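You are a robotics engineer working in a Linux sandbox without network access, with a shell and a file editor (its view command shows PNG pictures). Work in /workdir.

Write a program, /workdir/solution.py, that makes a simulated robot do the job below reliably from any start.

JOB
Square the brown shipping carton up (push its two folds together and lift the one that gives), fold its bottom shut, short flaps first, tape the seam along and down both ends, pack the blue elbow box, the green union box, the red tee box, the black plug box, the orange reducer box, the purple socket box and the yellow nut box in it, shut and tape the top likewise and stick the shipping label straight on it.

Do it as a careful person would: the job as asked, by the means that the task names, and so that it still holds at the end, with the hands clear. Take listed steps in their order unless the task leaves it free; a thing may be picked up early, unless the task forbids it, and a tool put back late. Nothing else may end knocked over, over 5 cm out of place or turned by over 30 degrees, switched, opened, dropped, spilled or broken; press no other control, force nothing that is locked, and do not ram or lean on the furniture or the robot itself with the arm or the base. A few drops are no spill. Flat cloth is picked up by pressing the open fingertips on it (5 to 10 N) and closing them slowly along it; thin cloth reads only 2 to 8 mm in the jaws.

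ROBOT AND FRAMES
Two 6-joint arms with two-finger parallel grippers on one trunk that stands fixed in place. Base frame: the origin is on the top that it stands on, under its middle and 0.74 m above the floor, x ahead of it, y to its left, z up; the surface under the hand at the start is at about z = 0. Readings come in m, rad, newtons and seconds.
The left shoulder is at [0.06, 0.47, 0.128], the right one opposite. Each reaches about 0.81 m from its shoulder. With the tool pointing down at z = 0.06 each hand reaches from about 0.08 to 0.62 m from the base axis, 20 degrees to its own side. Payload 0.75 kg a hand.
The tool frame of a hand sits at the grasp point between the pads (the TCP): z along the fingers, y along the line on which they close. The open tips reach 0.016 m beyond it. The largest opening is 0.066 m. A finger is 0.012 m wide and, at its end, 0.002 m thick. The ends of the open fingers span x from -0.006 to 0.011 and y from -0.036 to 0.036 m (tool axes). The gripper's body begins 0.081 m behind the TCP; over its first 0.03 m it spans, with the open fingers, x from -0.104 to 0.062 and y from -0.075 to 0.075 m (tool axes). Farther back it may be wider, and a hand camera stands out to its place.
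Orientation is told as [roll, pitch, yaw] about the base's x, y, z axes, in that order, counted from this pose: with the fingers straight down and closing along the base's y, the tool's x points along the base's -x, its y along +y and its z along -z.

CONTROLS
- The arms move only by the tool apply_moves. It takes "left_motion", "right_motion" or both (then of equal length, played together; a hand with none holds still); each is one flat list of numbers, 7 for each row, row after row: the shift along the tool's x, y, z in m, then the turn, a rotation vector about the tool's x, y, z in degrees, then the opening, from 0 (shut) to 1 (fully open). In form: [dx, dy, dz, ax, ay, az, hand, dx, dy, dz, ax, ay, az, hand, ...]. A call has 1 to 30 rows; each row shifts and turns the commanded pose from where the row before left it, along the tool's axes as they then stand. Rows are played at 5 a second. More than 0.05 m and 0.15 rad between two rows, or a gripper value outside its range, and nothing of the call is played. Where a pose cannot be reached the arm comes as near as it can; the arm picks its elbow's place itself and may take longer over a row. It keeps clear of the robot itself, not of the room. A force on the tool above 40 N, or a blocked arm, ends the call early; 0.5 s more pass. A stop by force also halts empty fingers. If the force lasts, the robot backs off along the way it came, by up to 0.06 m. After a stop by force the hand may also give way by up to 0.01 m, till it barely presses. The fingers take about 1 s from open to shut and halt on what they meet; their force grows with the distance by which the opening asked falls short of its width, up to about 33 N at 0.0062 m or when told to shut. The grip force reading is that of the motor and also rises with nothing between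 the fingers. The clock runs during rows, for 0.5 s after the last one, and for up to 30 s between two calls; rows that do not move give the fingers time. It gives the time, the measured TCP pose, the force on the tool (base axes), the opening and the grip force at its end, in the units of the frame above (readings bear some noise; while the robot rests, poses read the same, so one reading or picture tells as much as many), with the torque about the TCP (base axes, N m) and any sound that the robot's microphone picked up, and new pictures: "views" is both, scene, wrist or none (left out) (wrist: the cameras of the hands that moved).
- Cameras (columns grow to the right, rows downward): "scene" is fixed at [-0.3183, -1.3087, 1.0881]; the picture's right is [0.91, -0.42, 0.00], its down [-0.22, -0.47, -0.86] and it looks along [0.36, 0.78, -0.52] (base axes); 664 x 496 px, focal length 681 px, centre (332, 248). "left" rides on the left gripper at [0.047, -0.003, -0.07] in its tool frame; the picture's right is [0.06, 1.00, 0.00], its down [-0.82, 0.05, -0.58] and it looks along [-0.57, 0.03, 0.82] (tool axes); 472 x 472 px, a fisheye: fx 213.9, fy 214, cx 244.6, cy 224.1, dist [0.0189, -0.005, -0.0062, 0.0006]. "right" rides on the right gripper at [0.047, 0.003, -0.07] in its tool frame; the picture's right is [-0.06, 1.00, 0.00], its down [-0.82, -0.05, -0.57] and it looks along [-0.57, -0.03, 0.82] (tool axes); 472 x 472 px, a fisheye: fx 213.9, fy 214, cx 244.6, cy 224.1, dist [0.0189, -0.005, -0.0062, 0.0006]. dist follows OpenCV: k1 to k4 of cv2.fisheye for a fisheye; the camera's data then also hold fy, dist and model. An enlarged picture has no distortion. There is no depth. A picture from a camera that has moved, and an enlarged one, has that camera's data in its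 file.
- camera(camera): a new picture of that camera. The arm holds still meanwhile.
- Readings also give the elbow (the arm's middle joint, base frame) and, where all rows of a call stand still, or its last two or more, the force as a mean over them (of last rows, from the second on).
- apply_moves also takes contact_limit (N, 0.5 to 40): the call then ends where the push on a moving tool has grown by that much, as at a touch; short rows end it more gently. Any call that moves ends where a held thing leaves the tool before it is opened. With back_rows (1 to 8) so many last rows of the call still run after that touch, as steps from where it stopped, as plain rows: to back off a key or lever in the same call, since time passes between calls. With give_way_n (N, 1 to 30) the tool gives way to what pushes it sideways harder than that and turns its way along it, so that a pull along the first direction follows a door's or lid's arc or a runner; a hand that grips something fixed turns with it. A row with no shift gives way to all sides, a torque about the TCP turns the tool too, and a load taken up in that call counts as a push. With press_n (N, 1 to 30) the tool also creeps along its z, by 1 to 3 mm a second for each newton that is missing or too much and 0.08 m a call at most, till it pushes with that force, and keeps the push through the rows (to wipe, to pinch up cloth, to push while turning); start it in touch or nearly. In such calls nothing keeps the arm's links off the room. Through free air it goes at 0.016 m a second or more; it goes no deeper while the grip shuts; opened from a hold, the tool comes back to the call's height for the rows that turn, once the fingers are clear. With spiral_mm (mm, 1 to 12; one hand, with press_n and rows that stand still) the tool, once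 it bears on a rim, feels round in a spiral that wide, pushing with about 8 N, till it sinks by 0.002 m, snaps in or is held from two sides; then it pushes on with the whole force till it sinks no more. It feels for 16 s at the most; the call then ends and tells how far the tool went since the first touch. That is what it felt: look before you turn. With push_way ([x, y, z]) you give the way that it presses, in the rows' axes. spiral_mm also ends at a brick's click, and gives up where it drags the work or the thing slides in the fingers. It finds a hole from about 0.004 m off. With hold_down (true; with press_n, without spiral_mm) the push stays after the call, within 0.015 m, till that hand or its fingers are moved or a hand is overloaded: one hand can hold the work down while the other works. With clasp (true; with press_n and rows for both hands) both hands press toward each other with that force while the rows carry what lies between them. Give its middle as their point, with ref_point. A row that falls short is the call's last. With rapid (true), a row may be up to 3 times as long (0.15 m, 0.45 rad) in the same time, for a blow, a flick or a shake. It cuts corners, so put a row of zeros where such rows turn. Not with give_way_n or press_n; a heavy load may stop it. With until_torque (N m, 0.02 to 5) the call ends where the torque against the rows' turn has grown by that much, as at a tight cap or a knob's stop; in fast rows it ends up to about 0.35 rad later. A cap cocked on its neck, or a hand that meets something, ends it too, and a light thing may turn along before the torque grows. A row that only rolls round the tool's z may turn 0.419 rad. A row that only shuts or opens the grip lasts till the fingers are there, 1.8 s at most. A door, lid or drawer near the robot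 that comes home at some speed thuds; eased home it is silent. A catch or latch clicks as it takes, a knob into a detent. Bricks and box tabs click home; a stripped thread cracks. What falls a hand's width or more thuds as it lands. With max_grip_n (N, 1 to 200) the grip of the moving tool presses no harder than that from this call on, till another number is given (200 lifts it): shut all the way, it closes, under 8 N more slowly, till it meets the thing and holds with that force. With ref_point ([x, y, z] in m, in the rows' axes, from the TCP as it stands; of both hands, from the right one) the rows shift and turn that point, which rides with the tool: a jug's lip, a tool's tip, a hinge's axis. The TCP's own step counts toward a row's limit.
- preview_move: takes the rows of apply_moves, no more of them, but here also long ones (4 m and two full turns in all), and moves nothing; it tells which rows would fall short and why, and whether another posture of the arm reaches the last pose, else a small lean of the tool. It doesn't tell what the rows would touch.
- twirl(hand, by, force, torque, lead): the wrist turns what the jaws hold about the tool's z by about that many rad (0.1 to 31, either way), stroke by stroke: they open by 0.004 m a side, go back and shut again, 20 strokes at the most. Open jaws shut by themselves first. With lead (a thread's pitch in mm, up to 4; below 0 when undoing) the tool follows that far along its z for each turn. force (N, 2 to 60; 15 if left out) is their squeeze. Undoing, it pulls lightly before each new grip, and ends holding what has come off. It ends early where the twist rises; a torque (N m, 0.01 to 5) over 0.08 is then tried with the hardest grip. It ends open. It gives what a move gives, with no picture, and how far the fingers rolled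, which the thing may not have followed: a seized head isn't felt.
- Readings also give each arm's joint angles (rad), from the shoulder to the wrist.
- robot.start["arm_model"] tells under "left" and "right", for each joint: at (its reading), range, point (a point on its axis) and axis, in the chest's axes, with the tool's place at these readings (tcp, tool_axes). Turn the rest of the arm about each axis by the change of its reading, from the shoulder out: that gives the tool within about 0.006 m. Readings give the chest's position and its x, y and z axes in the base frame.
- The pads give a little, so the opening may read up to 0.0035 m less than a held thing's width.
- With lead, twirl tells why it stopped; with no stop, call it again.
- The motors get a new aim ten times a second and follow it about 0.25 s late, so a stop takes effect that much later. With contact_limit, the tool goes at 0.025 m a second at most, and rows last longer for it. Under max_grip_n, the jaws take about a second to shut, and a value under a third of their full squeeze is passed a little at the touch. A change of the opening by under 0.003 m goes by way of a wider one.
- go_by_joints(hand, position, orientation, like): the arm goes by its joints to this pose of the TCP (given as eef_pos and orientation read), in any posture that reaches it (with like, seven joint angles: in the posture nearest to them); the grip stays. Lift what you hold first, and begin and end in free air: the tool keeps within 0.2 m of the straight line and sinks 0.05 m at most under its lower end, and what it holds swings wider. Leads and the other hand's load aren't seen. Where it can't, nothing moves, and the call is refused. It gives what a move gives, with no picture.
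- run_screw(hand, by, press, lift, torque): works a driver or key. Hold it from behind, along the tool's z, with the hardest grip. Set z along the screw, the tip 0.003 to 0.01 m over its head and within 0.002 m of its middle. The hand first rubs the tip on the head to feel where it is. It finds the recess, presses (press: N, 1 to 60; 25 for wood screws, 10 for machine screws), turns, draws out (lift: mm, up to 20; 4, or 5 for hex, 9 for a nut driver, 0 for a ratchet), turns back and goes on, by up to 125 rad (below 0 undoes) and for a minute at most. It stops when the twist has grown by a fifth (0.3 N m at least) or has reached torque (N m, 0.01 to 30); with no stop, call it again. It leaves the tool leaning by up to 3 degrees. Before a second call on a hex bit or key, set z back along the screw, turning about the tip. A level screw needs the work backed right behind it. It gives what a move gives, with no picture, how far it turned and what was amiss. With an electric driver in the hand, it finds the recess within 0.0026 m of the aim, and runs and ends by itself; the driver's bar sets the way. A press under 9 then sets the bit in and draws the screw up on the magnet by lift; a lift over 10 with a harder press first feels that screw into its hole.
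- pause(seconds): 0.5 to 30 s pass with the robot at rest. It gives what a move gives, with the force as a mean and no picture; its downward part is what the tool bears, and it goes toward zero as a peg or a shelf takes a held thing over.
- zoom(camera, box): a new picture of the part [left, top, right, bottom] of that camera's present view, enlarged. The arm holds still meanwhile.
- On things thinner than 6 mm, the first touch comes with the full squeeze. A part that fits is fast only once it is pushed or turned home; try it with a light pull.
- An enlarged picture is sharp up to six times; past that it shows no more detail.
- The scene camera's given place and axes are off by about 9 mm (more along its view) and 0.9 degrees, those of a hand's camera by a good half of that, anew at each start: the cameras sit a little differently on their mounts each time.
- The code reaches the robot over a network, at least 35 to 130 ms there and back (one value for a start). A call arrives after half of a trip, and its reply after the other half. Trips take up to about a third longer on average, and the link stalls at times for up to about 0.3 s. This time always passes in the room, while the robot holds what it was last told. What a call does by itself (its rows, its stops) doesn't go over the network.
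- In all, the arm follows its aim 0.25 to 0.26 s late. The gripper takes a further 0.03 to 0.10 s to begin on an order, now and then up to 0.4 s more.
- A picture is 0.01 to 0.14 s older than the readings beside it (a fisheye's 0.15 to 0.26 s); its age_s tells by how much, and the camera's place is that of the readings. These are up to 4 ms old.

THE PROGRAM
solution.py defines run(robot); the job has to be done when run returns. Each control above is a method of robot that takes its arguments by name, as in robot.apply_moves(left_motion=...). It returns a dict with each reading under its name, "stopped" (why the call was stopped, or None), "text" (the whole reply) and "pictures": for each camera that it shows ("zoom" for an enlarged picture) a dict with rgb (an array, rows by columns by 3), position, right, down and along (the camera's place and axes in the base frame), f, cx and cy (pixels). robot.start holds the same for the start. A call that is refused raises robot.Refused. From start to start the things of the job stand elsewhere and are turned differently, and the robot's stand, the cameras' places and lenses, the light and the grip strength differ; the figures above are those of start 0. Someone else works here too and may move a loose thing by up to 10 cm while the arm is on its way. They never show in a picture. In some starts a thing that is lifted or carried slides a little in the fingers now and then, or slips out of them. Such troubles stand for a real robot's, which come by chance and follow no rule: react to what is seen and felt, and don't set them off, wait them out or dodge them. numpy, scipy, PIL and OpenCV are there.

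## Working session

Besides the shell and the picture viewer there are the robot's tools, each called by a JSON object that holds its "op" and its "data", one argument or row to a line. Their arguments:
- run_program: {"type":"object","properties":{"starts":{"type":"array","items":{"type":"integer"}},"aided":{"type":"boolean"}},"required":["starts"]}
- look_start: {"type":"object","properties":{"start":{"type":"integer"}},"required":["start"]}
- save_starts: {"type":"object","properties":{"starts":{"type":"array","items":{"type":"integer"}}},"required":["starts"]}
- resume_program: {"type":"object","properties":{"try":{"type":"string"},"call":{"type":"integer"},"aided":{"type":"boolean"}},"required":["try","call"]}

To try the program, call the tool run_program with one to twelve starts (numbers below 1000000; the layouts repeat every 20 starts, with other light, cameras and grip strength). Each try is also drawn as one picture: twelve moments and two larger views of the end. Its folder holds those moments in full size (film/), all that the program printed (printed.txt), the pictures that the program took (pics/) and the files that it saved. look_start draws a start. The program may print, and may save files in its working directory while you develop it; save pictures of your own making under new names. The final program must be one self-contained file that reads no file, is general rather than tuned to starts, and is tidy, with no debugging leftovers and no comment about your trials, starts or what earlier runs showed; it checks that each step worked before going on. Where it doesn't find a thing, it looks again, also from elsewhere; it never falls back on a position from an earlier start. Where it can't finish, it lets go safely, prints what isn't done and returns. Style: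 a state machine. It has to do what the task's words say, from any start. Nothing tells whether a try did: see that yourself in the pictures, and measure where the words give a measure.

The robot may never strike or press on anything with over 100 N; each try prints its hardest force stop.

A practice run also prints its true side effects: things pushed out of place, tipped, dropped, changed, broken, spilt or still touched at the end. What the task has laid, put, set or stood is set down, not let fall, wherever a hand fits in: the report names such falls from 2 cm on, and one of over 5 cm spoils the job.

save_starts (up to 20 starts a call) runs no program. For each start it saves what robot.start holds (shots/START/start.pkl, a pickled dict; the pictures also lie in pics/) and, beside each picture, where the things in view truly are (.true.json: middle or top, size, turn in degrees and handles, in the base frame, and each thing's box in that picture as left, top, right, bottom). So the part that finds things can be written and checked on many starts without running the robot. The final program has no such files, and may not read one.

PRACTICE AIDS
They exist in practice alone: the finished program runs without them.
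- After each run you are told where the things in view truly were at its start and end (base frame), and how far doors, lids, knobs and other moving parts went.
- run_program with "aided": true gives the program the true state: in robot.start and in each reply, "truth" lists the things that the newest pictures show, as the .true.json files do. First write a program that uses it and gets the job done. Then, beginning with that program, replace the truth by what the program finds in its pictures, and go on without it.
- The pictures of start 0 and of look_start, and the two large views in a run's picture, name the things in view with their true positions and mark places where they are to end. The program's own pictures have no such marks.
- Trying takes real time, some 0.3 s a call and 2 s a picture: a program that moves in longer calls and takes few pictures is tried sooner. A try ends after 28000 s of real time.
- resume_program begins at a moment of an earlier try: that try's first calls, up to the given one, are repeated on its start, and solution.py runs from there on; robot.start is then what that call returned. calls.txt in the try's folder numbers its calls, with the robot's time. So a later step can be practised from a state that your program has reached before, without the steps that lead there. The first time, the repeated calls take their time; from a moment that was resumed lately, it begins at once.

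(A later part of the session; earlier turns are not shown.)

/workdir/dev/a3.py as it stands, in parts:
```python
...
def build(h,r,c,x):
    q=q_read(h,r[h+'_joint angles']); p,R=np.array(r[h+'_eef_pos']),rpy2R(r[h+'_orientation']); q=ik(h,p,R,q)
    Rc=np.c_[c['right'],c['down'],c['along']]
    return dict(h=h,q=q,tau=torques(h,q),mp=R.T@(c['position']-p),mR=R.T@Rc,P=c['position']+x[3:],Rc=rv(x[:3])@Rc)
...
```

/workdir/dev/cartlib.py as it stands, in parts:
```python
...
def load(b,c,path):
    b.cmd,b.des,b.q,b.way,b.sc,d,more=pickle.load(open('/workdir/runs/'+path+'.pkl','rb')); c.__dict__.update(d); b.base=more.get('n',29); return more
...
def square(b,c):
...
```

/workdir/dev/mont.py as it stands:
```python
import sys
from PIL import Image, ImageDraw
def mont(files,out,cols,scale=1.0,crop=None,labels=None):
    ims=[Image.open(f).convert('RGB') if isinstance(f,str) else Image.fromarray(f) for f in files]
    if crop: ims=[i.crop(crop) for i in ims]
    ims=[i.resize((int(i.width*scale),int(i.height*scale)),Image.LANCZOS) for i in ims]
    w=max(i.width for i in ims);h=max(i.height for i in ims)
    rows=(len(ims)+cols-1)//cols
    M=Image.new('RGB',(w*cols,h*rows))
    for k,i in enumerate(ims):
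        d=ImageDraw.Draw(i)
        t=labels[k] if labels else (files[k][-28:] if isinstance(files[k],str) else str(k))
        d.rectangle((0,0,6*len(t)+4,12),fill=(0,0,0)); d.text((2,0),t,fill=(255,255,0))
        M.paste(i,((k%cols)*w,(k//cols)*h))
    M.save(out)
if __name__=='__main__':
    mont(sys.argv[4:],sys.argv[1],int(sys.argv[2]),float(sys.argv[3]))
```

View /workdir/tmp/m1.png

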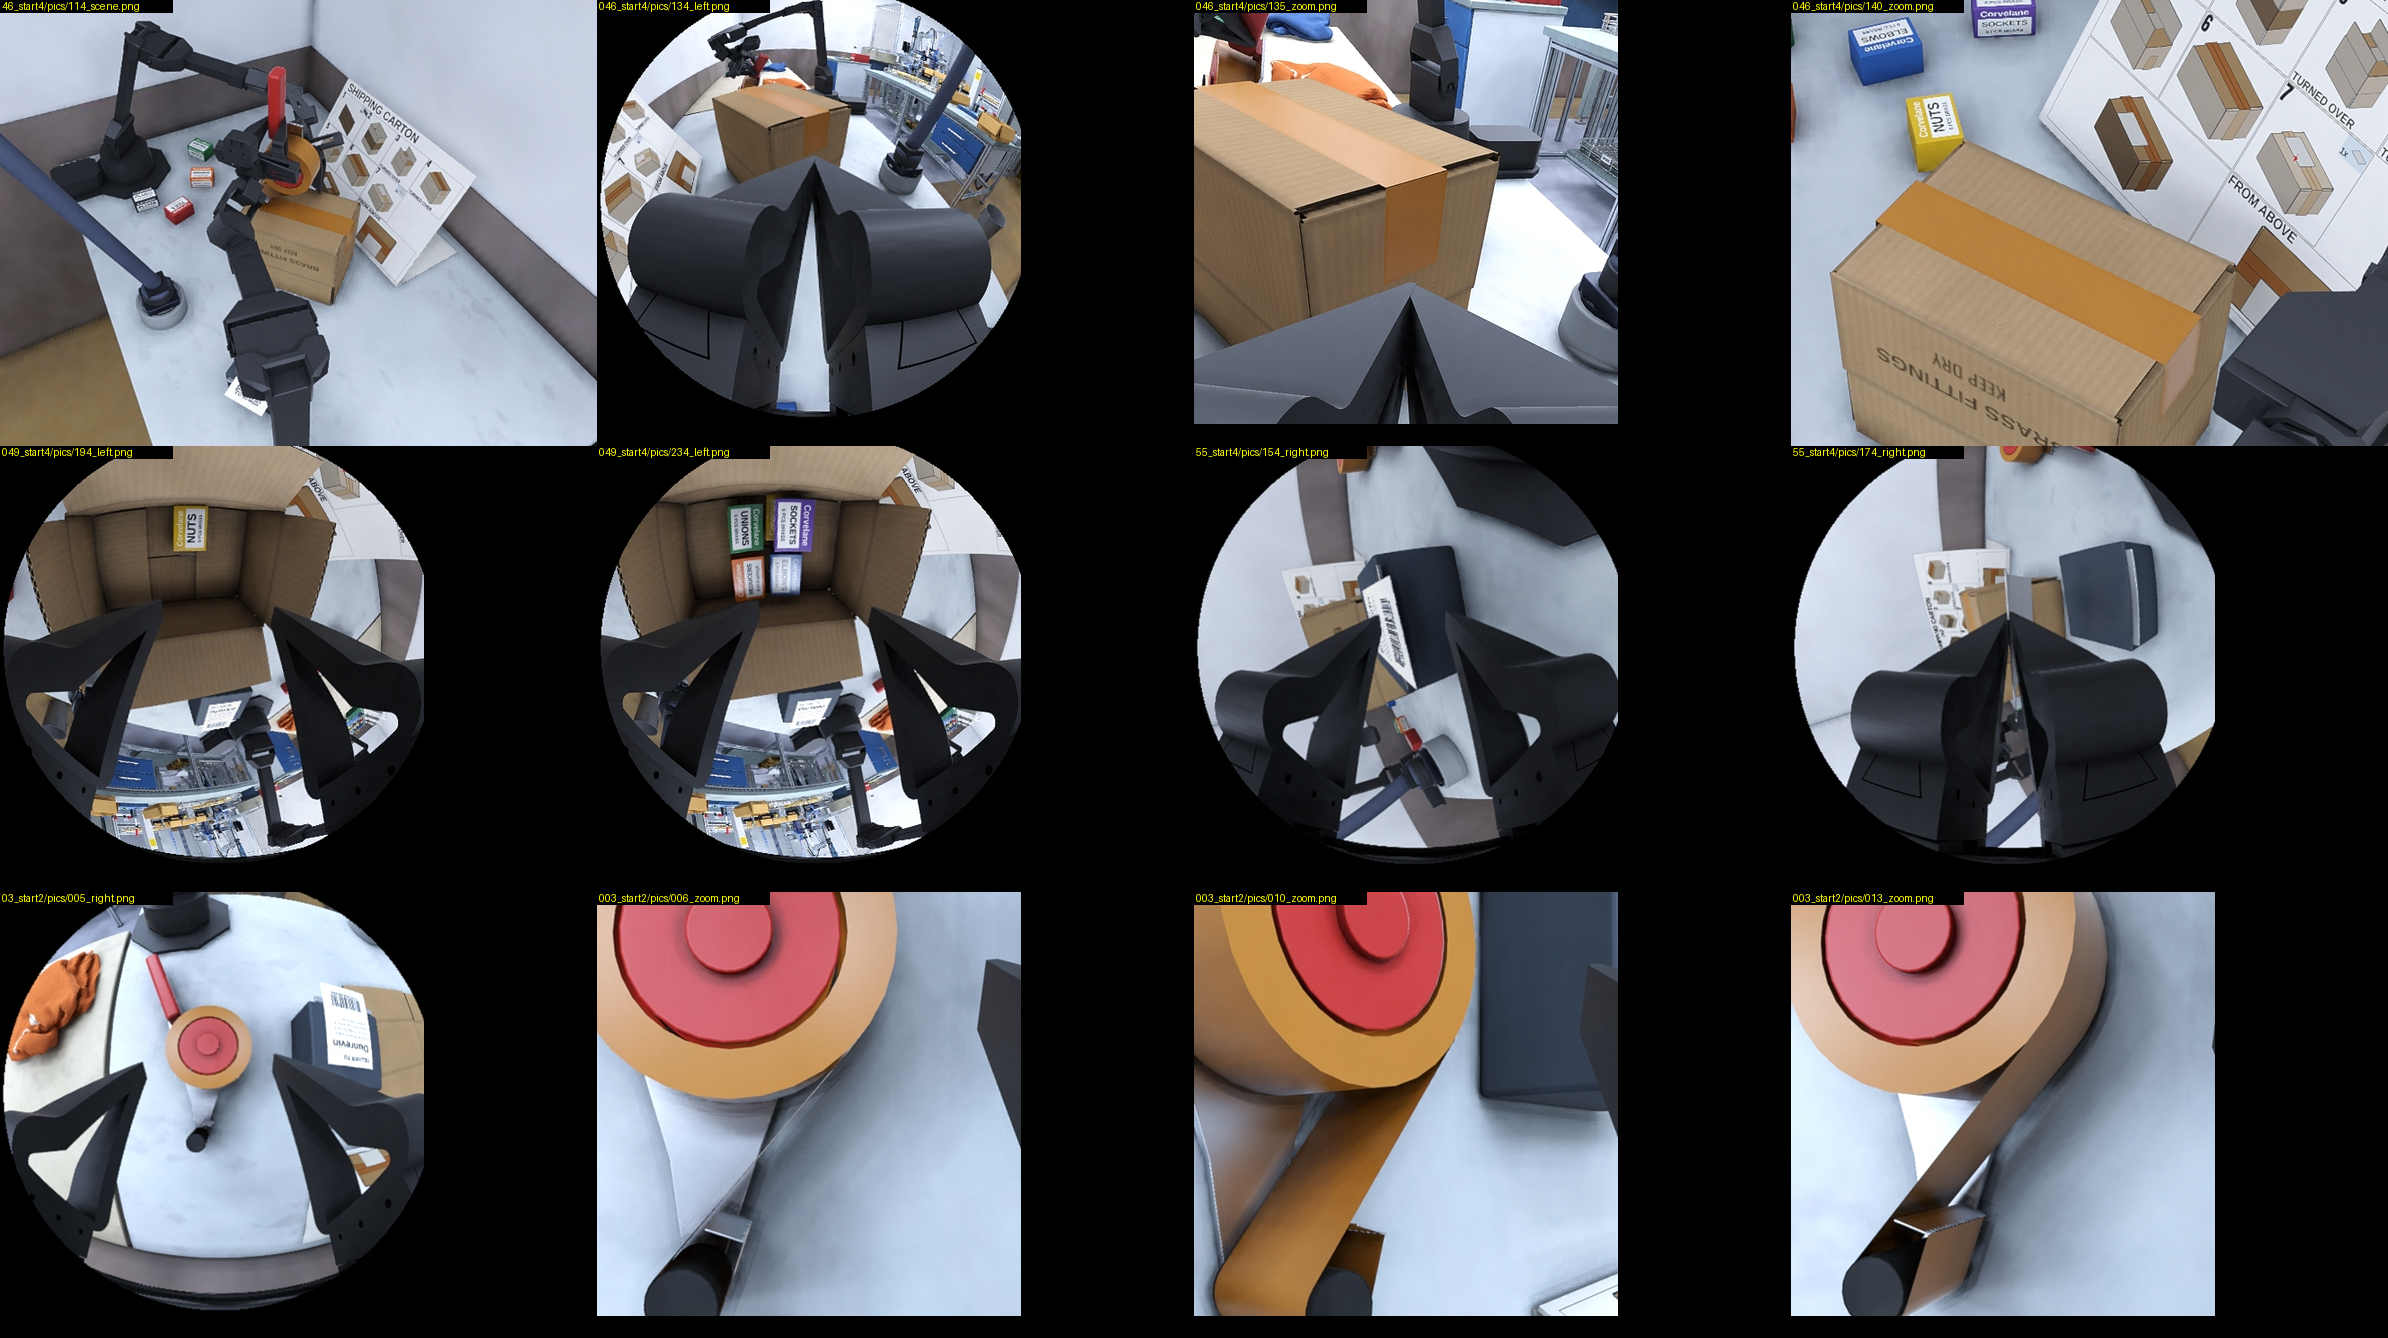

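```bash
cd /workdir
mkdir -p src && cat > src/a_geometry.py <<'E'
"""Set up, tape, pack, close and label a shipping carton with two arms.

The job is a state machine (class Job). It rests on three layers:
  Belief and Eyes  keep one Gaussian estimate of the things, the cameras' mounts and the
                   arms' reading errors, and refine it by fitting model edges to pictures;
  Arms             moves the true fingertips, and plans joint paths round all that is known;
  the skills       each do one piece of handwork and are checked by looking afterwards.
Lengths are in metres; angles in the skills are in degrees, elsewhere in radians.
"""
import itertools

import cv2
import numpy as np

cv2.setNumThreads(1)

DEG = np.pi / 180
X, Y, Z = np.eye(3)
FLAT = np.array([1.0, 1.0, 0.0])
HANDS = ("left", "right")
SIDE = {"left": 1, "right": -1}
OTHER = {"left": "right", "right": "left"}


class Trouble(Exception):
    """A step could not be done as planned."""


# ---------------------------------------------------------------- geometry

def norm(v):
    return float(np.linalg.norm(v))


def unit(v):
    v = np.asarray(v, float)
    return v / (np.linalg.norm(v, axis=-1, keepdims=True) + 1e-12)


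def wrap(angle, period=2 * np.pi):
    return (angle + period / 2) % period - period / 2


def rot(vector):
    return cv2.Rodrigues(np.asarray(vector, float))[0]


def rotvec(R):
    return cv2.Rodrigues(np.ascontiguousarray(R))[0].ravel()


def turn(axis, angle):
    """Rotation about base axis 0, 1 or 2; an array of angles gives an array of matrices."""
    c, s = np.cos(angle), np.sin(angle)
    i, j = (axis + 1) % 3, (axis + 2) % 3
    R = np.zeros(np.shape(angle) + (3, 3))
    R[..., axis, axis] = 1
    R[..., i, i] = R[..., j, j] = c
    R[..., j, i], R[..., i, j] = s, -s
    return R


def cross(a, b):
    return np.array([a[1] * b[2] - a[2] * b[1], a[2] * b[0] - a[0] * b[2], a[0] * b[1] - a[1] * b[0]])


def frame(z, y):
    """Tool axes with the fingers along z, closing as nearly as possible along y."""
    z = unit(z)
    y = unit(y - z * (y @ z))
    return np.column_stack([cross(y, z), y, z])


def heading(azimuth, pitch=0.0):
    """Unit vector of an azimuth and a downward pitch, both in degrees."""
    a, p = azimuth * DEG, pitch * DEG
    return np.array([np.cos(a) * np.cos(p), np.sin(a) * np.cos(p), -np.sin(p)])


def azimuth_of(v):
    return np.arctan2(v[1], v[0]) / DEG


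def ramp(value, zero, one):
    return np.clip((value - zero) / (one - zero), 0, 1)


E
cat > src/b_arm.py <<'E'
# ---------------------------------------------------------------- arm model

ELBOW_AT = np.array([0.0596, 0.0, 0.3])
UPPER_ARM, FOREARM, HAND_LENGTH = norm(ELBOW_AT), 0.3, 0.1997
ELBOW_BEND = np.arctan2(ELBOW_AT[0], ELBOW_AT[2])
JOINT_AXES = (2, 1, 1, 2, 1, 2)
JOINT_LOW = np.array([-3.054, -1.815, 0.035, -3.054, -1.832, -3.054])
JOINT_HIGH = np.array([3.054, 1.2217, 3.106, 3.054, 2.199, 3.054])
SHOULDER = {h: np.array([0.06, 0.47 * SIDE[h], 0.128]) for h in HANDS}
FINGERS_DOWN = np.diag([-1.0, 1.0, -1.0])
HALF_ROLL = np.diag([-1.0, -1.0, 1.0])
TIP = 0.016
FULL_OPENING = 0.066


def links(hand, q):
    """Elbow, wrist, TCP and the frame after each joint, for one posture or an array of them."""
    q = np.asarray(q, float)
    frames = [turn(2, q[..., 0])]
    for j in range(1, 6):
        frames.append(frames[-1] @ turn(JOINT_AXES[j], q[..., j]))
    elbow = SHOULDER[hand] + frames[1] @ ELBOW_AT
    wrist = elbow + FOREARM * frames[2][..., 2]
    return elbow, wrist, wrist + HAND_LENGTH * frames[5][..., 2], frames


def forward(hand, q):
    _, _, tcp, frames = links(hand, q)
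    return tcp, frames[5]


def postures(hand, p, R):
    """The two postures (wrist bent either way) that give a TCP pose; none if out of reach."""
    w = p - HAND_LENGTH * R[:, 2] - SHOULDER[hand]
    out, dist = np.hypot(w[0], w[1]), norm(w)
    if not 0.08 < dist < UPPER_ARM + FOREARM - 0.002:
        return []
    bend = np.arccos((dist ** 2 - UPPER_ARM ** 2 - FOREARM ** 2) / (2 * UPPER_ARM * FOREARM))
    swing = np.arctan2(w[1], w[0])
    lift = (np.arctan2(out, w[2]) - ELBOW_BEND
            - np.arctan2(FOREARM * np.sin(bend), UPPER_ARM + FOREARM * np.cos(bend)))
    arm = [swing, lift, bend + ELBOW_BEND]
    M = (turn(2, swing) @ turn(1, lift + arm[2])).T @ R
    a, b, c = np.arctan2(M[1, 2], M[0, 2]), np.arccos(min(1, max(-1, M[2, 2]))), np.arctan2(M[2, 1], -M[2, 0])
    return [np.array(arm + [a, b, c]), np.array(arm + [wrap(a + np.pi), -b, wrap(c + np.pi)])]


def inverse(hand, p, R, near):
    return min(postures(hand, p, R), key=lambda q: np.abs(q - near).sum(), default=None)


def joint_margin(q):
    return np.minimum(q - JOINT_LOW, JOINT_HIGH - q).min(axis=-1)


def gravity_torques(hand, q, load=0.0):
    elbow, wrist, tcp, frames = links(hand, q)
    R, shoulder = frames[5], SHOULDER[hand]
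    masses = [(0.8, (shoulder + elbow) / 2, 1), (0.7, (elbow + wrist) / 2, 2),
              (0.9, wrist + R @ [-0.01, 0, 0.08], 5), (load, tcp + R @ [0.07, 0, 0.03], 5)]
    torques = np.zeros(6)
    for j, pivot in enumerate((shoulder, shoulder, elbow, wrist, wrist, wrist)):
        moment = sum(mass * (centre - pivot) for mass, centre, last in masses if last >= j)
        axis = frames[j][:, JOINT_AXES[j]]
        torques[j] = 9.81 * (moment[0] * axis[1] - moment[1] * axis[0])
    return torques


def joint_lag(torques, way):
    """How far the joints come to rest from their aim, by load and last direction of travel."""
    t = torques
    rising = np.array([-4, -4.3 + t[1], -6.5 + 0.83 * t[2], -5, -5.5 + 6 * t[4], -4.5])
    falling = np.array([4, 11.1 + 4.7 * t[1], 1.2 + 3.8 * t[2], 5, 5.8 + 6 * t[4], 4.2])
    return (rising * (1 + way) + falling * (1 - way)) / 2000


def read_pose(reply, hand):
    roll, pitch, yaw = reply[hand + "_orientation"]
    R = turn(2, yaw) @ turn(1, pitch) @ turn(0, roll) @ FINGERS_DOWN
    return np.array(reply[hand + "_eef_pos"], float), R


def read_joints(reply, hand):
    q = np.array(reply[hand + "_joint angles"], float)[[0, 1, 3, 4, 5, 6]]
    if hand == "left":
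        q[[0, 3, 5]] *= -1
    return q


E
python3 - <<'E'
import pickle,numpy as np,cv2,json
src=open('/workdir/src/a_geometry.py').read()+open('/workdir/src/b_arm.py').read(); exec(src)
np.set_printoptions(precision=4,suppress=True,linewidth=200)
# consistency of joint readings vs pose readings, camera mount nominal, arm model differences
for st in (12,7,14):
    log,pics,tr=pickle.load(open(f'/workdir/runs/005_start{st}/cal.pkl','rb'))
    for H in HANDS:
        E=[];M=[]
        for h,r,c in pics:
            if h!=H: continue
            p,R=read_pose(r,h); q=read_joints(r,h); P,Q=forward(h,q); E.append(np.r_[P-p,rotvec(Q@R.T)])
            M.append(np.r_[R.T@(c['position']-p),R.T@c['along'],R.T@c['right']])
        print(st,H,np.abs(E).max(0)*1000,np.mean(M,0),np.std(M,0).max())
for i in range(0,20,5):
    s=pickle.load(open(f'/workdir/shots/{i}/start.pkl','rb')); c=s['pictures']['right']
    print(i,c['f'],c['fy'],c['cx'],c['cy'],c['dist'],s['chest position'],[ (np.round(j['point'],4)) for j in s['arm_model']['left']['joints']][:1] if 'joints' in s['arm_model']['left'] else s['arm_model']['left'].keys())
E
```

```text
12 left [0.6302 0.3675 0.7267 3.3752 2.05   4.315 ] [ 0.0476 -0.0031 -0.0693 -0.5738  0.0344  0.8182  0.0598  0.9982 -0.0001] 0.0007238756971390991
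12 right [0.6655 0.508  0.4491 3.4588 2.4667 2.3389] [ 0.046   0.0027 -0.0693 -0.5739 -0.0342  0.8182 -0.06    0.9982 -0.0004] 0.0010179879777559768
7 left [0.5397 0.3789 0.6923 2.229  1.4206 4.3127] [ 0.047  -0.0027 -0.0696 -0.574   0.0341  0.8181  0.0598  0.9982  0.0004] 0.0014380797582859194
7 right [0.5502 0.336  0.6142 1.8162 2.6038 2.8999] [ 0.048   0.0029 -0.0696 -0.5738 -0.0349  0.8182 -0.0597  0.9982  0.0007] 0.0010812203577604516
14 left [0.5941 0.3926 0.5164 1.5614 1.341  3.0065] [ 0.0469 -0.0029 -0.0693 -0.5741  0.0348  0.818   0.0599  0.9982 -0.0004] 0.0011191670544855668
14 right [0.4457 0.5917 0.6583 2.0827 2.065  3.2069] [ 0.0472  0.0034 -0.0692 -0.5742 -0.0341  0.818  -0.0597  0.9982 -0.0003] 0.0010178084746536404
0 213.9 214.0 244.6 224.1 [ 0.0189 -0.005  -0.0062  0.0006] [-0.0001, 0.0001, 0.1279] dict_keys(['at', 'range', 'point', 'axis', 'slides', 'tcp', 'tool_axes'])
5 213.9 214.0 244.6 224.1 [ 0.0189 -0.005  -0.0062  0.0006] [-0.0001, -0.0001, 0.128] dict_keys(['at', 'range', 'point', 'axis', 'slides', 'tcp', 'tool_axes'])
10 213.9 214.0 244.6 224.1 [ 0.0189 -0.005  -0.0062  0.0006] [-0.0001, 0.0, 0.1279] dict_keys(['at', 'range', 'point', 'axis', 'slides', 'tcp', 'tool_axes'])
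15 213.9 214.0 244.6 224.1 [ 0.0189 -0.005  -0.0062  0.0006] [-0.0, 0.0, 0.128] dict_keys(['at', 'range', 'point', 'axis', 'slides', 'tcp', 'tool_axes'])
```

```bash
cd /workdir && cat > src/c_things.py <<'E'
# ---------------------------------------------------------------- models of the things

class Solid:
    """A convex prism: a counter-clockwise outline in its own x-y plane, drawn out along z."""

    def __init__(self, outline, half_height, colour):
        outline = np.asarray(outline, float)
        k = len(outline)
        along = unit(np.roll(outline, -1, axis=0) - outline)
        sides = np.column_stack([along[:, 1], -along[:, 0], np.zeros(k)])
        self.normals = np.vstack([sides, -Z, Z])
        self.offsets = np.r_[(sides[:, :2] * outline).sum(axis=1), half_height, half_height]
        low, high = (np.column_stack([outline, np.full(k, z)]) for z in (-half_height, half_height))
        i = np.arange(k)
        self.corners = np.vstack([low, high])
        self.starts = np.vstack([low, low, high])
        self.ends = np.vstack([high, np.roll(low, -1, axis=0), np.roll(high, -1, axis=0)])
        self.faces = np.column_stack([np.r_[i, i, i], np.r_[(i - 1) % k, np.full(k, k), np.full(k, k + 1)]])
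        self.half = np.abs(self.corners).max(axis=0)
        self.colour = colour

    def hit(self, origin, rays):
        """How far each ray runs before it enters the solid (inf if it misses), and through which face."""
        slope = rays @ self.normals.T
        slope[np.abs(slope) < 1e-9] = 1e-9
        t = (self.offsets - self.normals @ origin) / slope
        entering = np.where(slope < 0, t, -np.inf)
        face = entering.argmax(axis=1)
        enter = entering[np.arange(len(rays)), face]
        leave = np.where(slope > 0, t, np.inf).min(axis=1)
        return np.where((enter < leave) & (enter > 0), enter, np.inf), face


def cuboid(x, y, z, colour):
    return Solid(np.array([(-x, -y), (x, -y), (x, y), (-x, y)]) / 2, z / 2, colour)


def cylinder(radius, length, colour, sides=20):
    a = np.arange(sides) * 2 * np.pi / sides
    return Solid(radius * np.column_stack([np.cos(a), np.sin(a)]), length / 2, colour)


def attitude(state):
    """Axes of a state that begins x, y, z, yaw, roll, pitch."""
    return turn(2, state[3]) @ turn(1, state[5]) @ turn(0, state[4])


def as_state(p, R):
    return np.r_[p, np.arctan2(R[1, 0], R[0, 0]), np.arctan2(R[2, 1], R[2, 2]), -np.arcsin(np.clip(R[2, 0], -1, 1))]


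class Rigid:
    """Solids fixed to one another; the state is x, y, z, yaw, roll, pitch."""

    def __init__(self, *parts):
        self.solids = [solid for solid, _ in parts]
        self.places = np.array([place for _, place in parts], float)

    def place(self, state):
        R = attitude(state)
        return np.repeat(R[None], len(self.solids), axis=0), state[:3] + self.places @ R.T


LENGTH, WIDTH, CARD, FLAP = 0.22, 0.15, 0.004, 0.075
LONG_HINGE, SHORT_HINGE = 0.0507, 0.047
SKEW, UPPER, LOWER = 6, 7, 11
FRONT, RIGHT, BACK, LEFT = range(4)
ON_FLAPS, ON_BOTTOM = LONG_HINGE + FLAP, LONG_HINGE + CARD / 2


class Carton:
    """Four hinged walls and eight flaps.

    The state goes on with the angle between the front and the end walls, and the folds of the
    upper and the lower flaps (inward is positive) in the order front, right, back, left.
    The carton's x runs along the seam and its z toward the upper flaps.
    """

    def __init__(self):
        self.hinges = np.array([LONG_HINGE, SHORT_HINGE] * 2)
        walls = [cuboid(span, CARD, 2 * h, "card") for span, h in zip([LENGTH, WIDTH] * 2, self.hinges)]
        flaps = [cuboid(span, CARD, FLAP, "card") for span in [LENGTH, WIDTH - 0.006] * 2]
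        self.solids = walls + flaps + flaps

    @staticmethod
    def folds(skew):
        across = WIDTH / 2 * np.array([np.cos(skew), np.sin(skew), 0])
        return np.array([i * LENGTH / 2 * X + j * across for i, j in ((-1, -1), (1, -1), (1, 1), (-1, 1))])

    def place(self, state):
        folds = self.folds(state[SKEW])
        following = folds[[1, 2, 3, 0]]
        along = unit(following - folds)
        inward = np.column_stack([-along[:, 1], along[:, 0], np.zeros(4)])
        middles = (folds + following) / 2 - CARD / 2 * inward
        axes, centres = [np.stack([along, inward, np.tile(Z, (4, 1))], axis=2)], [middles]
        for first, up in ((UPPER, 1), (LOWER, -1)):
            c, s = np.cos(state[first:first + 4, None]), np.sin(state[first:first + 4, None])
            outward = c * up * Z + s * inward
            axes.append(np.stack([up * along, c * inward - s * up * Z, outward], axis=2))
            centres.append(middles + up * self.hinges[:, None] * Z + FLAP / 2 * outward)
        R = attitude(state)
        return R @ np.concatenate(axes), state[:3] + np.concatenate(centres) @ R.T


BOXES = ("blue", "green", "red", "black", "orange", "purple", "yellow")
BOX_SIZE = np.array([0.06, 0.042, 0.036])
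FEEDER_SIZE = np.array([0.12, 0.118, 0.075])
LABEL_WIDTH, LABEL_LENGTH = 0.076, 0.114
ROLL, ROLLER = np.array([0.035, 0.0095, 0]), np.array([0.1415, -0.0495, 0])
ROLLER_RADIUS, GUN_WIDTH = 0.012, 0.058

MODELS = {name: Rigid((cuboid(*BOX_SIZE, name), (0, 0, 0))) for name in BOXES}
MODELS["carton"] = Carton()
MODELS["feeder"] = Rigid((cuboid(*FEEDER_SIZE, "slate"), (0, 0, 0)))
MODELS["label"] = Rigid((cuboid(LABEL_WIDTH, LABEL_LENGTH, 0.001, "paper"), (0, 0, 0)))
MODELS["gun"] = Rigid((cuboid(0.1235, 0.024, 0.034, "red"), (-0.092, -0.017, 0)),
                      (cylinder(0.053, 0.048, "tape"), ROLL),
                      (cylinder(0.037, 0.054, "red"), ROLL),
                      (cylinder(ROLLER_RADIUS, 0.052, "black", 12), ROLLER))


E
cat > src/d_belief.py <<'E'
# ---------------------------------------------------------------- estimate

OFFSET, FLEX, PLAY, DRIFT, BASE, MOUNT = (slice(6 * i, 6 * i + 6) for i in range(6))
ARM_SPREAD = np.r_[np.full(6, 2.0 * DEG), 0, 0.002, 0.004, 0.01, 0.01, 0.01, np.full(6, 0.3 * DEG),
                   np.full(6, 0.15 * DEG), np.full(3, 1.0 * DEG), np.full(3, 0.007),
                   np.full(3, 0.4 * DEG), np.full(3, 0.004)]
CAMERA_AT = {h: np.array([0.047, -0.003 * SIDE[h], -0.0695]) for h in HANDS}
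CAMERA_AXES = {h: frame([-0.574, 0.0344 * SIDE[h], 0.818], [-0.819, 0.049 * SIDE[h], -0.575]) for h in HANDS}


def twists(axes, points):
    """Columns (spin, shift at the origin) for turning about each axis through its point."""
    return np.vstack([np.transpose(axes), np.cross(points, axes).T])


def free_twists(R, p):
    """Columns for turning about, and then shifting along, the axes R at the point p."""
    return np.hstack([twists(R.T, np.tile(p, (3, 1))), np.vstack([np.zeros((3, 3)), R])])


class Belief:
    """One Gaussian over the things' states, the arms' reading errors and the cameras' mounts."""

    def __init__(self):
        self.mean, self.cov, self.slot = np.zeros(0), np.zeros((0, 0)), {}
        self.holder = {}
        self.load = {h: 0.0 for h in HANDS}
        self.read = {h: np.zeros(6) for h in HANDS}
        self.way = {h: np.zeros(6) for h in HANDS}
        for h in HANDS:
            self.set(h, np.zeros(len(ARM_SPREAD)), ARM_SPREAD)
        self.set("scene", np.zeros(6), [0.8 * DEG] * 3 + [0.009] * 3)

    def __getitem__(self, name):
        return self.mean[self.slot[name]]

    def __contains__(self, name):
        return name in self.slot

    def things(self):
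        return [name for name in self.slot if name in MODELS]

    def set(self, name, values, spread, first=0):
        """Start a state (or its entries from first on) afresh."""
        if name not in self.slot:
            self.slot[name] = slice(len(self.mean), len(self.mean) + len(values))
            self.mean, self.cov = np.pad(self.mean, (0, len(values))), np.pad(self.cov, (0, len(values)))
        i = self.slot[name].start + first + np.arange(len(values))
        self.mean[i] = values
        self.cov[i, :] = self.cov[:, i] = 0
        self.cov[i, i] = np.square(spread)

    def loosen(self, name, spread, first=0):
        i = self.slot[name].start + first + np.arange(len(spread))
        self.cov[i, i] += np.square(spread)

    def spread(self, name):
        return np.sqrt(np.diag(self.cov)[self.slot[name]])

    def note_posture(self, hand, q):
        """The part of an arm's error that no model explains fades as its joints travel."""
        keep = np.exp(-np.abs(q - self.read[hand]).sum() / 1.5)
        i = np.arange(len(self.mean))[self.slot[hand]][DRIFT]
        self.mean[i] *= keep
        self.cov[i, :] *= keep
        self.cov[:, i] *= keep
        self.cov[i, i] += (1 - keep ** 2) * ARM_SPREAD[DRIFT] ** 2
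        self.read[hand] = q

    def joint_error(self, hand, q):
        """True minus read joint angles, and the factors by which flex and play enter it."""
        e, torques = self[hand], gravity_torques(hand, q, self.load[hand])
        lean = np.tanh(torques / 0.05)
        return e[OFFSET] + e[FLEX] * torques + e[PLAY] * lean + e[DRIFT], torques, lean

    def base(self, hand):
        """Turn and shift that take the arm's nominal place to its true one."""
        e = self[hand][BASE]
        R = rot(e[:3])
        return R, SHOULDER[hand] + e[3:] - R @ SHOULDER[hand]

    def true_joints(self, hand):
        return self.read[hand] + self.joint_error(hand, self.read[hand])[0]

    def tool(self, hand):
        """The true pose of a TCP."""
        p, R = forward(hand, self.true_joints(hand))
        base_R, base_p = self.base(hand)
        return base_R @ p + base_p, base_R @ R

    def tool_twists(self, hand):
        """How the true tool moves with every entry of the estimate."""
        error, torques, lean = self.joint_error(hand, self.read[hand])
        elbow, wrist, _, frames = links(hand, self.read[hand] + error)
        joints = twists([F[:, k] for F, k in zip(frames, JOINT_AXES)], [SHOULDER[hand]] * 2 + [elbow] + [wrist] * 3)
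        J = np.zeros((6, len(self.mean)))
        own = J[:, self.slot[hand]]
        own[:, OFFSET], own[:, FLEX], own[:, PLAY], own[:, DRIFT] = joints, joints * torques, joints * lean, joints
        own[:, BASE] = free_twists(np.eye(3), SHOULDER[hand])
        return J

    def parts(self, name, state=None):
        """Axes and centres of a thing's solids in the base frame."""
        axes, centres = MODELS[name].place(self[name] if state is None else state)
        if name in self.holder:
            p, R = self.tool(self.holder[name])
            return R @ axes, p + centres @ R.T
        return axes, centres

    def pose(self, name):
        p, R = self[name][:3].copy(), attitude(self[name])
        if name in self.holder:
            tool_p, tool_R = self.tool(self.holder[name])
            return tool_p + tool_R @ p, tool_R @ R
        return p, R

    def condition(self, G, information, pull, start):
        """Mean and covariance after a measurement that is linear in G @ (mean - start)."""
        PG = self.cov @ G.T
        gain = PG @ np.linalg.inv(np.eye(len(G)) + information @ G @ PG)
        cov = self.cov - gain @ information @ PG.T
        return start + gain @ pull, (cov + cov.T) / 2


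E
cat > src/e_view.py <<'E'
# ---------------------------------------------------------------- pictures

# hue and its tolerance (degrees), least and greatest saturation, least and greatest brightness
COLOURS = {"card": (33, 11, 0.24, 0.9, 0.05, 1.3), "tape": (30, 13, 0.3, 1.1, 0.15, 1.6),
           "blue": (216, 20, 0.38, 1.1, 0.15, 1.6), "green": (142, 28, 0.3, 1.1, 0.1, 1.6),
           "red": (357, 10, 0.42, 1.1, 0.15, 1.6), "orange": (21, 8, 0.5, 1.1, 0.25, 1.6),
           "purple": (268, 22, 0.28, 1.1, 0.12, 1.6), "yellow": (48, 8, 0.5, 1.1, 0.25, 1.6),
           "black": (0, 999, -1, 0.4, -1, 0.4), "slate": (0, 999, -1, 0.55, -1, 0.5),
           "paper": (0, 999, -1, 0.2, 0.75, 9)}


def likeness(rgb, colour):
    """From 0 to 1: how well white-balanced pixels fit a named colour."""
    hue, tolerance, dull, vivid, dark, bright = COLOURS[colour]
    h, s, v = np.moveaxis(cv2.cvtColor(np.ascontiguousarray(rgb), cv2.COLOR_RGB2HSV), 2, 0)
    return (ramp(np.abs(wrap(h - hue, 360)), tolerance + 3, tolerance - 3) * ramp(s, dull - 0.05, dull + 0.05)
            * ramp(s, vivid + 0.05, vivid - 0.05) * ramp(v, dark - 0.04, dark + 0.04) * ramp(v, bright + 0.06, bright - 0.06))


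def robot_likeness(rgb):
    """From 0 to 1: dark and without colour, as the arms and the rim of a fisheye are."""
    top = rgb.max(axis=-1)
    return ramp(top, 0.52, 0.42) * np.maximum(ramp((top - rgb.min(axis=-1)) / (top + 1e-3), 0.3, 0.2), top < 0.06)


class View:
    """A picture, with the white of the bench scaled to one, and the camera that took it."""

    def __init__(self, picture, camera, belief, white=None):
        self.camera, self.belief = camera, belief
        rgb = picture["rgb"].astype(np.float32)
        self.white = self.find_white(rgb) if white is None else white
        self.rgb = cv2.GaussianBlur(rgb / self.white, (0, 0), 0.6)
        self.size = np.array(rgb.shape[1::-1])
        self.focal = np.array([picture["f"], picture.get("fy", picture["f"])])
        self.centre = np.array([picture["cx"], picture["cy"]]) - 0.5
        self.dist = picture["dist"] if picture.get("model") == "fisheye" else None
        self.told_p = np.array(picture["position"], float)
        self.told_R = frame(picture["along"], np.array(picture["down"], float))
        self.place()

    @staticmethod
    def find_white(rgb):
        pixels = rgb[::4, ::4].reshape(-1, 3)
        top = pixels.max(axis=1)
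        plain = pixels[(top - pixels.min(axis=1) < 0.24 * top) & (top > 110) & (top < 252)]
        if len(plain) < 50:
            return np.full(3, 200, np.float32)
        level = plain.sum(axis=1)
        return np.median(plain[level >= np.percentile(level, 40)], axis=0)

    def place(self):
        """Put the camera where the estimate has it."""
        if self.camera == "scene":
            e = self.belief["scene"]
            self.p, self.R = self.told_p + e[3:], rot(e[:3]) @ self.told_R
        else:
            e = self.belief[self.camera][MOUNT]
            p, R = self.belief.tool(self.camera)
            self.p, self.R = p + R @ (CAMERA_AT[self.camera] + e[3:]), R @ rot(e[:3]) @ CAMERA_AXES[self.camera]

    def twists(self):
        """How the camera moves with every entry of the estimate."""
        belief = self.belief
        if self.camera == "scene":
            J = np.zeros((6, len(belief.mean)))
            J[:, belief.slot["scene"]] = free_twists(np.eye(3), self.p)
        else:
            J = belief.tool_twists(self.camera)
            J[:, belief.slot[self.camera]][:, MOUNT] = free_twists(belief.tool(self.camera)[1], self.p)
        return J

    def bend(self, angle):
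        k, a = self.dist, angle * angle
        return angle * (1 + a * (k[0] + a * (k[1] + a * (k[2] + a * k[3]))))

    def pixels(self, points):
        local = (points - self.p) @ self.R
        if self.dist is None:
            return self.centre + self.focal * local[..., :2] / np.maximum(local[..., 2:], 1e-3)
        r = np.hypot(local[..., 0], local[..., 1]) + 1e-12
        angle = np.minimum(np.arctan2(r, local[..., 2]), 1.5)
        return self.centre + self.focal * local[..., :2] * (self.bend(angle) / r)[..., None]

    def rays(self, pixels):
        xy = (np.asarray(pixels, float) - self.centre) / self.focal
        if self.dist is None:
            return unit(np.concatenate([xy, np.ones(xy.shape[:-1] + (1,))], axis=-1)) @ self.R.T
        r = np.hypot(xy[..., 0], xy[..., 1])[..., None] + 1e-12
        angle = r
        for _ in range(4):
            angle = angle + r - self.bend(angle)
        return np.concatenate([xy / r * np.sin(angle), np.cos(angle)], axis=-1) @ self.R.T

    def shows(self, pixels):
        inside = ((pixels > 2) & (pixels < self.size - 3)).all(axis=-1)
        if self.dist is not None:
            inside &= np.linalg.norm((pixels - self.centre) / self.focal, axis=-1) < 1.07
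        return inside

    def sample(self, pixels, image=None):
        """Values of the picture (or of a map made from it) at a two-dimensional array of pixels."""
        return cv2.remap(self.rgb if image is None else image, pixels.astype(np.float32), None,
                         cv2.INTER_LINEAR, borderMode=cv2.BORDER_CONSTANT)


def cast(origin, rays, solids):
    """Distance, index and normal of the first of the placed solids that each ray meets."""
    depth, index, normal = np.full(len(rays), np.inf), np.full(len(rays), -1), np.zeros((len(rays), 3))
    for i, (solid, R, p) in enumerate(solids):
        away = p - origin
        reach, dist = norm(solid.half), norm(away)
        near = np.flatnonzero(rays @ away > (np.sqrt(dist ** 2 - reach ** 2) if dist > reach else -dist))
        if len(near):
            t, face = solid.hit(-away @ R, rays[near] @ R)
            nearer = t < depth[near]
            k = near[nearer]
            depth[k], index[k], normal[k] = t[nearer], i, solid.normals[face[nearer]] @ R.T
    return depth, index, normal


def behind_balls(origin, points, balls):
    """Which points are hidden from the origin by any of the balls (x, y, z, radius)."""
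    if not len(balls):
        return np.zeros(len(points), bool)
    sight, away = points - origin, balls[:, :3] - origin
    dist = np.linalg.norm(sight, axis=1, keepdims=True)
    along = np.clip(sight / dist @ away.T, 0, dist)
    return ((away ** 2).sum(axis=1) - along ** 2 < balls[:, 3] ** 2).any(axis=1)


class Outline:
    """Points on the visible outlines of some things, and the picture's edges near them."""

    PEAKS = 4

    def __init__(self, view, names, balls):
        belief, self.view = view.belief, view
        self.owners, solids = [], []
        for name in belief.things():
            for i, part in enumerate(zip(MODELS[name].solids, *belief.parts(name))):
                solids.append(part)
                self.owners.append((name, i))
        found = [self.points_on(i, *solids[i]) for i, (name, _) in enumerate(self.owners) if name in names]
        solid, edge, local, point, outward = (np.concatenate(column) for column in zip(*found))
        sight = point - view.p
        dist = np.linalg.norm(sight, axis=1, keepdims=True)
        nudge = np.minimum(0.0015, 0.008 * dist) * outward
        _, inner, inner_normal = cast(view.p, unit(sight - nudge), solids)
        depth, outer, outer_normal = cast(view.p, unit(sight + 4 * nudge), solids)
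        colours = np.array([part[0].colour for part in solids] + [""])
        alike = colours[outer] == colours[solid]
        distinct = ((inner_normal * outer_normal).sum(axis=1) < 0.8) | (depth > dist[:, 0] + 0.025)
        keep = ((inner == solid) & (depth > dist[:, 0] - 0.004) & (~alike | distinct)
                & view.shows(view.pixels(point)) & ~behind_balls(view.p, point, balls))
        self.solid, self.local, self.point, self.dist = solid[keep], local[keep], point[keep], dist[keep, 0]
        self.colour, self.alike, self.behind = colours[solid[keep]], alike[keep], colours[outer[keep]]
        self.name = np.array([name for name, _ in self.owners])[self.solid]
        _, group, crowd = np.unique(self.solid * 1000 + edge[keep], return_inverse=True, return_counts=True)
        self.share = np.minimum(1, 4 / crowd[group])
        self.pixel = view.pixels(self.point)
        stretch = np.stack([view.pixels(self.point + 1e-5 * axis) - self.pixel for axis in (X, Y, Z)], axis=2) / 1e-5
        tangent = unit(np.einsum("nij,nj->ni", stretch, np.cross(sight[keep], outward[keep])))
        self.normal = np.column_stack([tangent[:, 1], -tangent[:, 0]])
        self.gradient = np.einsum("ni,nij->nj", self.normal, stretch)
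        sign = np.sign((self.gradient * outward[keep]).sum(axis=1, keepdims=True))
        self.normal, self.gradient = self.normal * sign, self.gradient * sign

    def points_on(self, index, solid, R, p):
        view = self.view
        eye = (view.p - p) @ R
        facing = solid.normals @ eye > solid.offsets
        edges = np.flatnonzero(facing[solid.faces[:, 0]] != facing[solid.faces[:, 1]])
        a, b = solid.starts[edges], solid.ends[edges]
        span = np.linalg.norm(unit(a - eye) - unit(b - eye), axis=1) * view.focal[0]
        counts = np.clip(span / 7 + 0.6, 0, 20).astype(int) * (np.linalg.norm(b - a, axis=1) > 0.005)
        k = np.repeat(np.arange(len(edges)), counts)
        t = (np.arange(len(k)) - np.repeat(np.cumsum(counts) - counts, counts) + 0.8) / (counts[k] + 0.6)
        local = a[k] + (b - a)[k] * t[:, None]
        outward = unit(np.cross((b - a)[k], local - eye))
        outward *= np.sign((outward * local).sum(axis=1, keepdims=True))
        return np.full(len(k), index), edges[k], local, p + local @ R.T, outward @ R.T

    def linearise(self):
        """J and G such that the points move across their edges by J @ G @ (change of the estimate)."""
        belief = self.view.belief
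        moved = np.hstack([np.cross(self.point, self.gradient), self.gradient])
        J, G = [-moved], [self.view.twists()]
        part = np.array([i for _, i in self.owners])[self.solid]
        for name in np.unique(self.name):
            own, state = self.name == name, belief[name]
            columns = np.zeros((len(own), len(state)))
            for j, step in enumerate(1e-5 * np.eye(len(state))):
                axes, centres = belief.parts(name, state + step)
                shifted = centres[part[own]] + np.einsum("nij,nj->ni", axes[part[own]], self.local[own])
                columns[own, j] = ((shifted - self.point[own]) * self.gradient[own]).sum(axis=1) / 1e-5
            J.append(columns)
            G.append(np.eye(len(belief.mean))[belief.slot[name]])
            if name in belief.holder:
                J.append(moved * own[:, None])
                G.append(belief.tool_twists(belief.holder[name]))
        return np.hstack(J), np.vstack(G)

    def search(self, window):
        """Offsets and strengths of the best few edges across each point, and whether it is hidden."""
        offsets = np.arange(-window - 4, window + 4.1, 0.5)
        rgb = self.view.sample(self.pixel[:, None] + self.normal[:, None] * offsets[:, None])
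        own = np.zeros(rgb.shape[:2])
        for colour in np.unique(self.colour):
            own[self.colour == colour] = likeness(rgb[self.colour == colour], colour)
        dark = robot_likeness(rgb)
        dark[np.isin(self.colour, ("black", "slate")) | np.isin(self.behind, ("black", "slate"))] = 0
        step = np.linalg.norm(np.diff(np.log(rgb + 0.15), axis=1), axis=2)
        step = step[:, :-1] + step[:, 1:]
        middle, before, after = step[:, 7:-7], step[:, 6:-8], step[:, 8:-6]
        inside = np.maximum(own[:, 2:-14], own[:, 5:-11])
        outside = np.minimum(own[:, 14:-2], own[:, 16:])
        fitting = np.where(self.alike[:, None], 0.6 * np.maximum(own[:, 14:-2], own[:, 16:]), 1 - outside)
        strength = (ramp(middle, 0.025, 0.16) * inside * fitting * (1 - np.minimum(dark[:, 14:-2], dark[:, 16:]))
                    * (middle > before) * (middle >= after))
        strength *= 0.6 + 0.4 * ramp(middle, 0, 0.6)
        exact = offsets[8:-8] + 0.25 * (after - before) / np.maximum(2 * middle - before - after, 1e-6)
        best = np.argsort(-strength, axis=1)[:, :self.PEAKS]
        centre = len(offsets) // 2
        hidden = dark[:, centre - 6:centre + 9].mean(axis=1) > 0.35
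        return np.take_along_axis(exact, best, 1), np.take_along_axis(strength, best, 1), hidden


def fit_edges(view, names, balls, rounds=4):
    """Refine the estimate with a picture. Gives, per thing, the outline points in sight and those matched."""
    belief = view.belief
    start = belief.mean.copy()
    for freedom in np.geomspace(1, 0.04, rounds):
        view.place()
        outline = Outline(view, names, balls)
        if len(outline.point) < 6:
            belief.mean = start
            return {}
        J, G = outline.linearise()
        prior = G @ belief.cov @ G.T
        doubt = np.minimum(freedom * np.sqrt(((J @ prior) * J).sum(axis=1)), 22)
        grain = np.hypot(0.45, 0.0007 * view.focal[0] / outline.dist)
        offsets, strength, hidden = outline.search(int(np.clip(2.5 * doubt.max(), 5, 50)))
        so_far = J @ (G @ (belief.mean - start))
        shift = np.zeros(len(J))
        for cooling in (1, 1, 0.7, 0.5, 0.35, 0.25):
            width = np.hypot(1.3 * grain, cooling * doubt)[:, None]
            vote = strength * np.exp(-0.5 * ((offsets - shift[:, None]) / width) ** 2)
            total = vote.sum(axis=1) + 1e-9
            target = (vote * offsets).sum(axis=1) / total
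            weight = total / (total + 0.12) * outline.share / (grain ** 2 + (0.4 * cooling * doubt) ** 2)
            information, pull = (J.T * weight) @ J, J.T @ (weight * (target + so_far))
            shift = J @ (prior @ np.linalg.solve(np.eye(len(G)) + information @ prior, pull)) - so_far
        belief.mean, cov = belief.condition(G, information, pull, start)
    belief.cov = cov
    view.place()
    matched = ((strength > 0.15) & (np.abs(offsets - shift[:, None]) < 1 + 1.5 * grain[:, None])).any(axis=1)
    counted = matched | (~hidden & ~outline.alike)
    view.last = outline, matched, counted
    return {name: (int(counted[outline.name == name].sum()), int(matched[outline.name == name].sum()))
            for name in np.unique(outline.name)}


E
cat > dev/lib.py <<'E'
import glob,pickle,json,sys,time,os
os.environ['OPENBLAS_NUM_THREADS']='1'
sys.path.insert(0,'/workdir/dev')
for _f in sorted(glob.glob('/workdir/src/[a-y]_*.py')): exec(compile(open(_f).read(),_f,'exec'))
from mont import mont
np.set_printoptions(precision=3,suppress=True,linewidth=200)
def from_truth(bel,tr,sp=0.001):
    T={t['name']:t for t in tr}; s=[sp,sp,1e-4,0.5*DEG,1e-4,1e-4]
    for n,t in T.items():
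        k=n.split()[0] if n.endswith('box') else {'label feeder':'feeder','shipping label':'label','red tape gun':'gun'}.get(n)
        if k: bel.set(k,[*t['centre'],t['yaw']*DEG,0,0],s)
    c=T['brown shipping carton']; u=heading(c['yaw']); m=np.array(c['centre'])+0.075*u+0.0046*Z
    bel.set('carton',np.r_[m,c['yaw']*DEG,np.pi/2,0,2*DEG,np.zeros(8)],s+[1e-4]*9)
def overlay(view,scale=2):
    im=cv2.resize((np.clip(view.rgb*200,0,255)).astype('u1'),None,fx=scale,fy=scale,interpolation=cv2.INTER_CUBIC)
    if hasattr(view,'last'):
        o,m,c=view.last
        for u,a,b,k in zip(view.pixels(o.point),m,c,o.alike):
            cv2.circle(im,tuple(((u+.5)*scale*16-8).astype(int)),int(10*scale),((0,255,255) if k else (0,255,0)) if a else (255,0,0) if b else (255,0,255),-1,cv2.LINE_AA,4)
    return im
def set_read(bel,h,pic,near):
    R=frame(pic['along'],np.array(pic['down']))@CAMERA_AXES[h].T; bel.note_posture(h,inverse(h,pic['position']-R@CAMERA_AT[h],R,near))
E
cat > tmp/t.py <<'E'
exec(open('/workdir/dev/lib.py').read())
ims=[]
for st in (12,):
    log,pics,tr=pickle.load(open(f'/workdir/runs/005_start{st}/cal.pkl','rb'))
    bel=Belief(); from_truth(bel,tr)
    for i,(h,r,c) in enumerate(pics):
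        set_read(bel,h,c,read_joints(r,h)); t=time.time()
        v=View(c,h,bel); s=fit_edges(v,bel.things(),[],5)
        if i%7 in(0,3): print(i,h,'%.2f'%(time.time()-t),v.white,{str(k):x for k,x in s.items()})
        if i in (0,3,10,14,17,24): ims.append(overlay(v))
mont(ims,'/workdir/tmp/m1.png',3,0.72)
E
python3 tmp/t.py
```

```text
0 right 0.22 [206. 219. 240.] {'black': (12, 0), 'blue': (1, 0), 'carton': (40, 38), 'feeder': (64, 30), 'green': (12, 5), 'gun': (47, 41), 'label': (43, 36), 'orange': (0, 0), 'purple': (3, 1), 'red': (0, 0), 'yellow': (9, 0)}
3 right 0.23 [207. 220. 242.] {'black': (12, 3), 'blue': (2, 1), 'carton': (55, 45), 'feeder': (49, 45), 'green': (12, 5), 'label': (44, 39), 'orange': (14, 6), 'purple': (6, 3), 'red': (5, 4), 'yellow': (10, 0)}
7 right 0.15 [208. 221. 240.] {'carton': (67, 56), 'feeder': (56, 28), 'gun': (40, 25), 'label': (35, 22)}
10 right 0.19 [209. 221. 240.] {'black': (14, 6), 'carton': (87, 79), 'feeder': (51, 7), 'green': (5, 1), 'gun': (34, 21), 'label': (48, 26), 'orange': (18, 8), 'purple': (1, 0), 'red': (2, 0), 'yellow': (7, 0)}
14 left 0.20 [182. 200. 218.] {'black': (16, 6), 'carton': (83, 78), 'feeder': (20, 8), 'green': (22, 12), 'gun': (20, 12), 'label': (11, 8), 'orange': (22, 8), 'purple': (22, 13), 'red': (10, 0), 'yellow': (5, 1)}
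17 left 0.16 [186. 203. 220.] {'black': (16, 4), 'carton': (89, 87), 'feeder': (36, 20), 'green': (9, 4), 'gun': (34, 20), 'label': (19, 14), 'orange': (10, 7), 'red': (6, 0), 'yellow': (14, 5)}
21 left 0.11 [194. 212. 230.] {'black': (2, 1), 'carton': (91, 87), 'feeder': (32, 7), 'green': (7, 3), 'gun': (16, 3), 'label': (10, 1), 'orange': (26, 17), 'yellow': (0, 0)}
24 left 0.16 [191. 211. 230.] {'black': (16, 7), 'blue': (16, 7), 'carton': (95, 87), 'feeder': (19, 10), 'green': (18, 7), 'label': (1, 1), 'orange': (12, 1), 'purple': (18, 10), 'red': (13, 4), 'yellow': (1, 0)}
```

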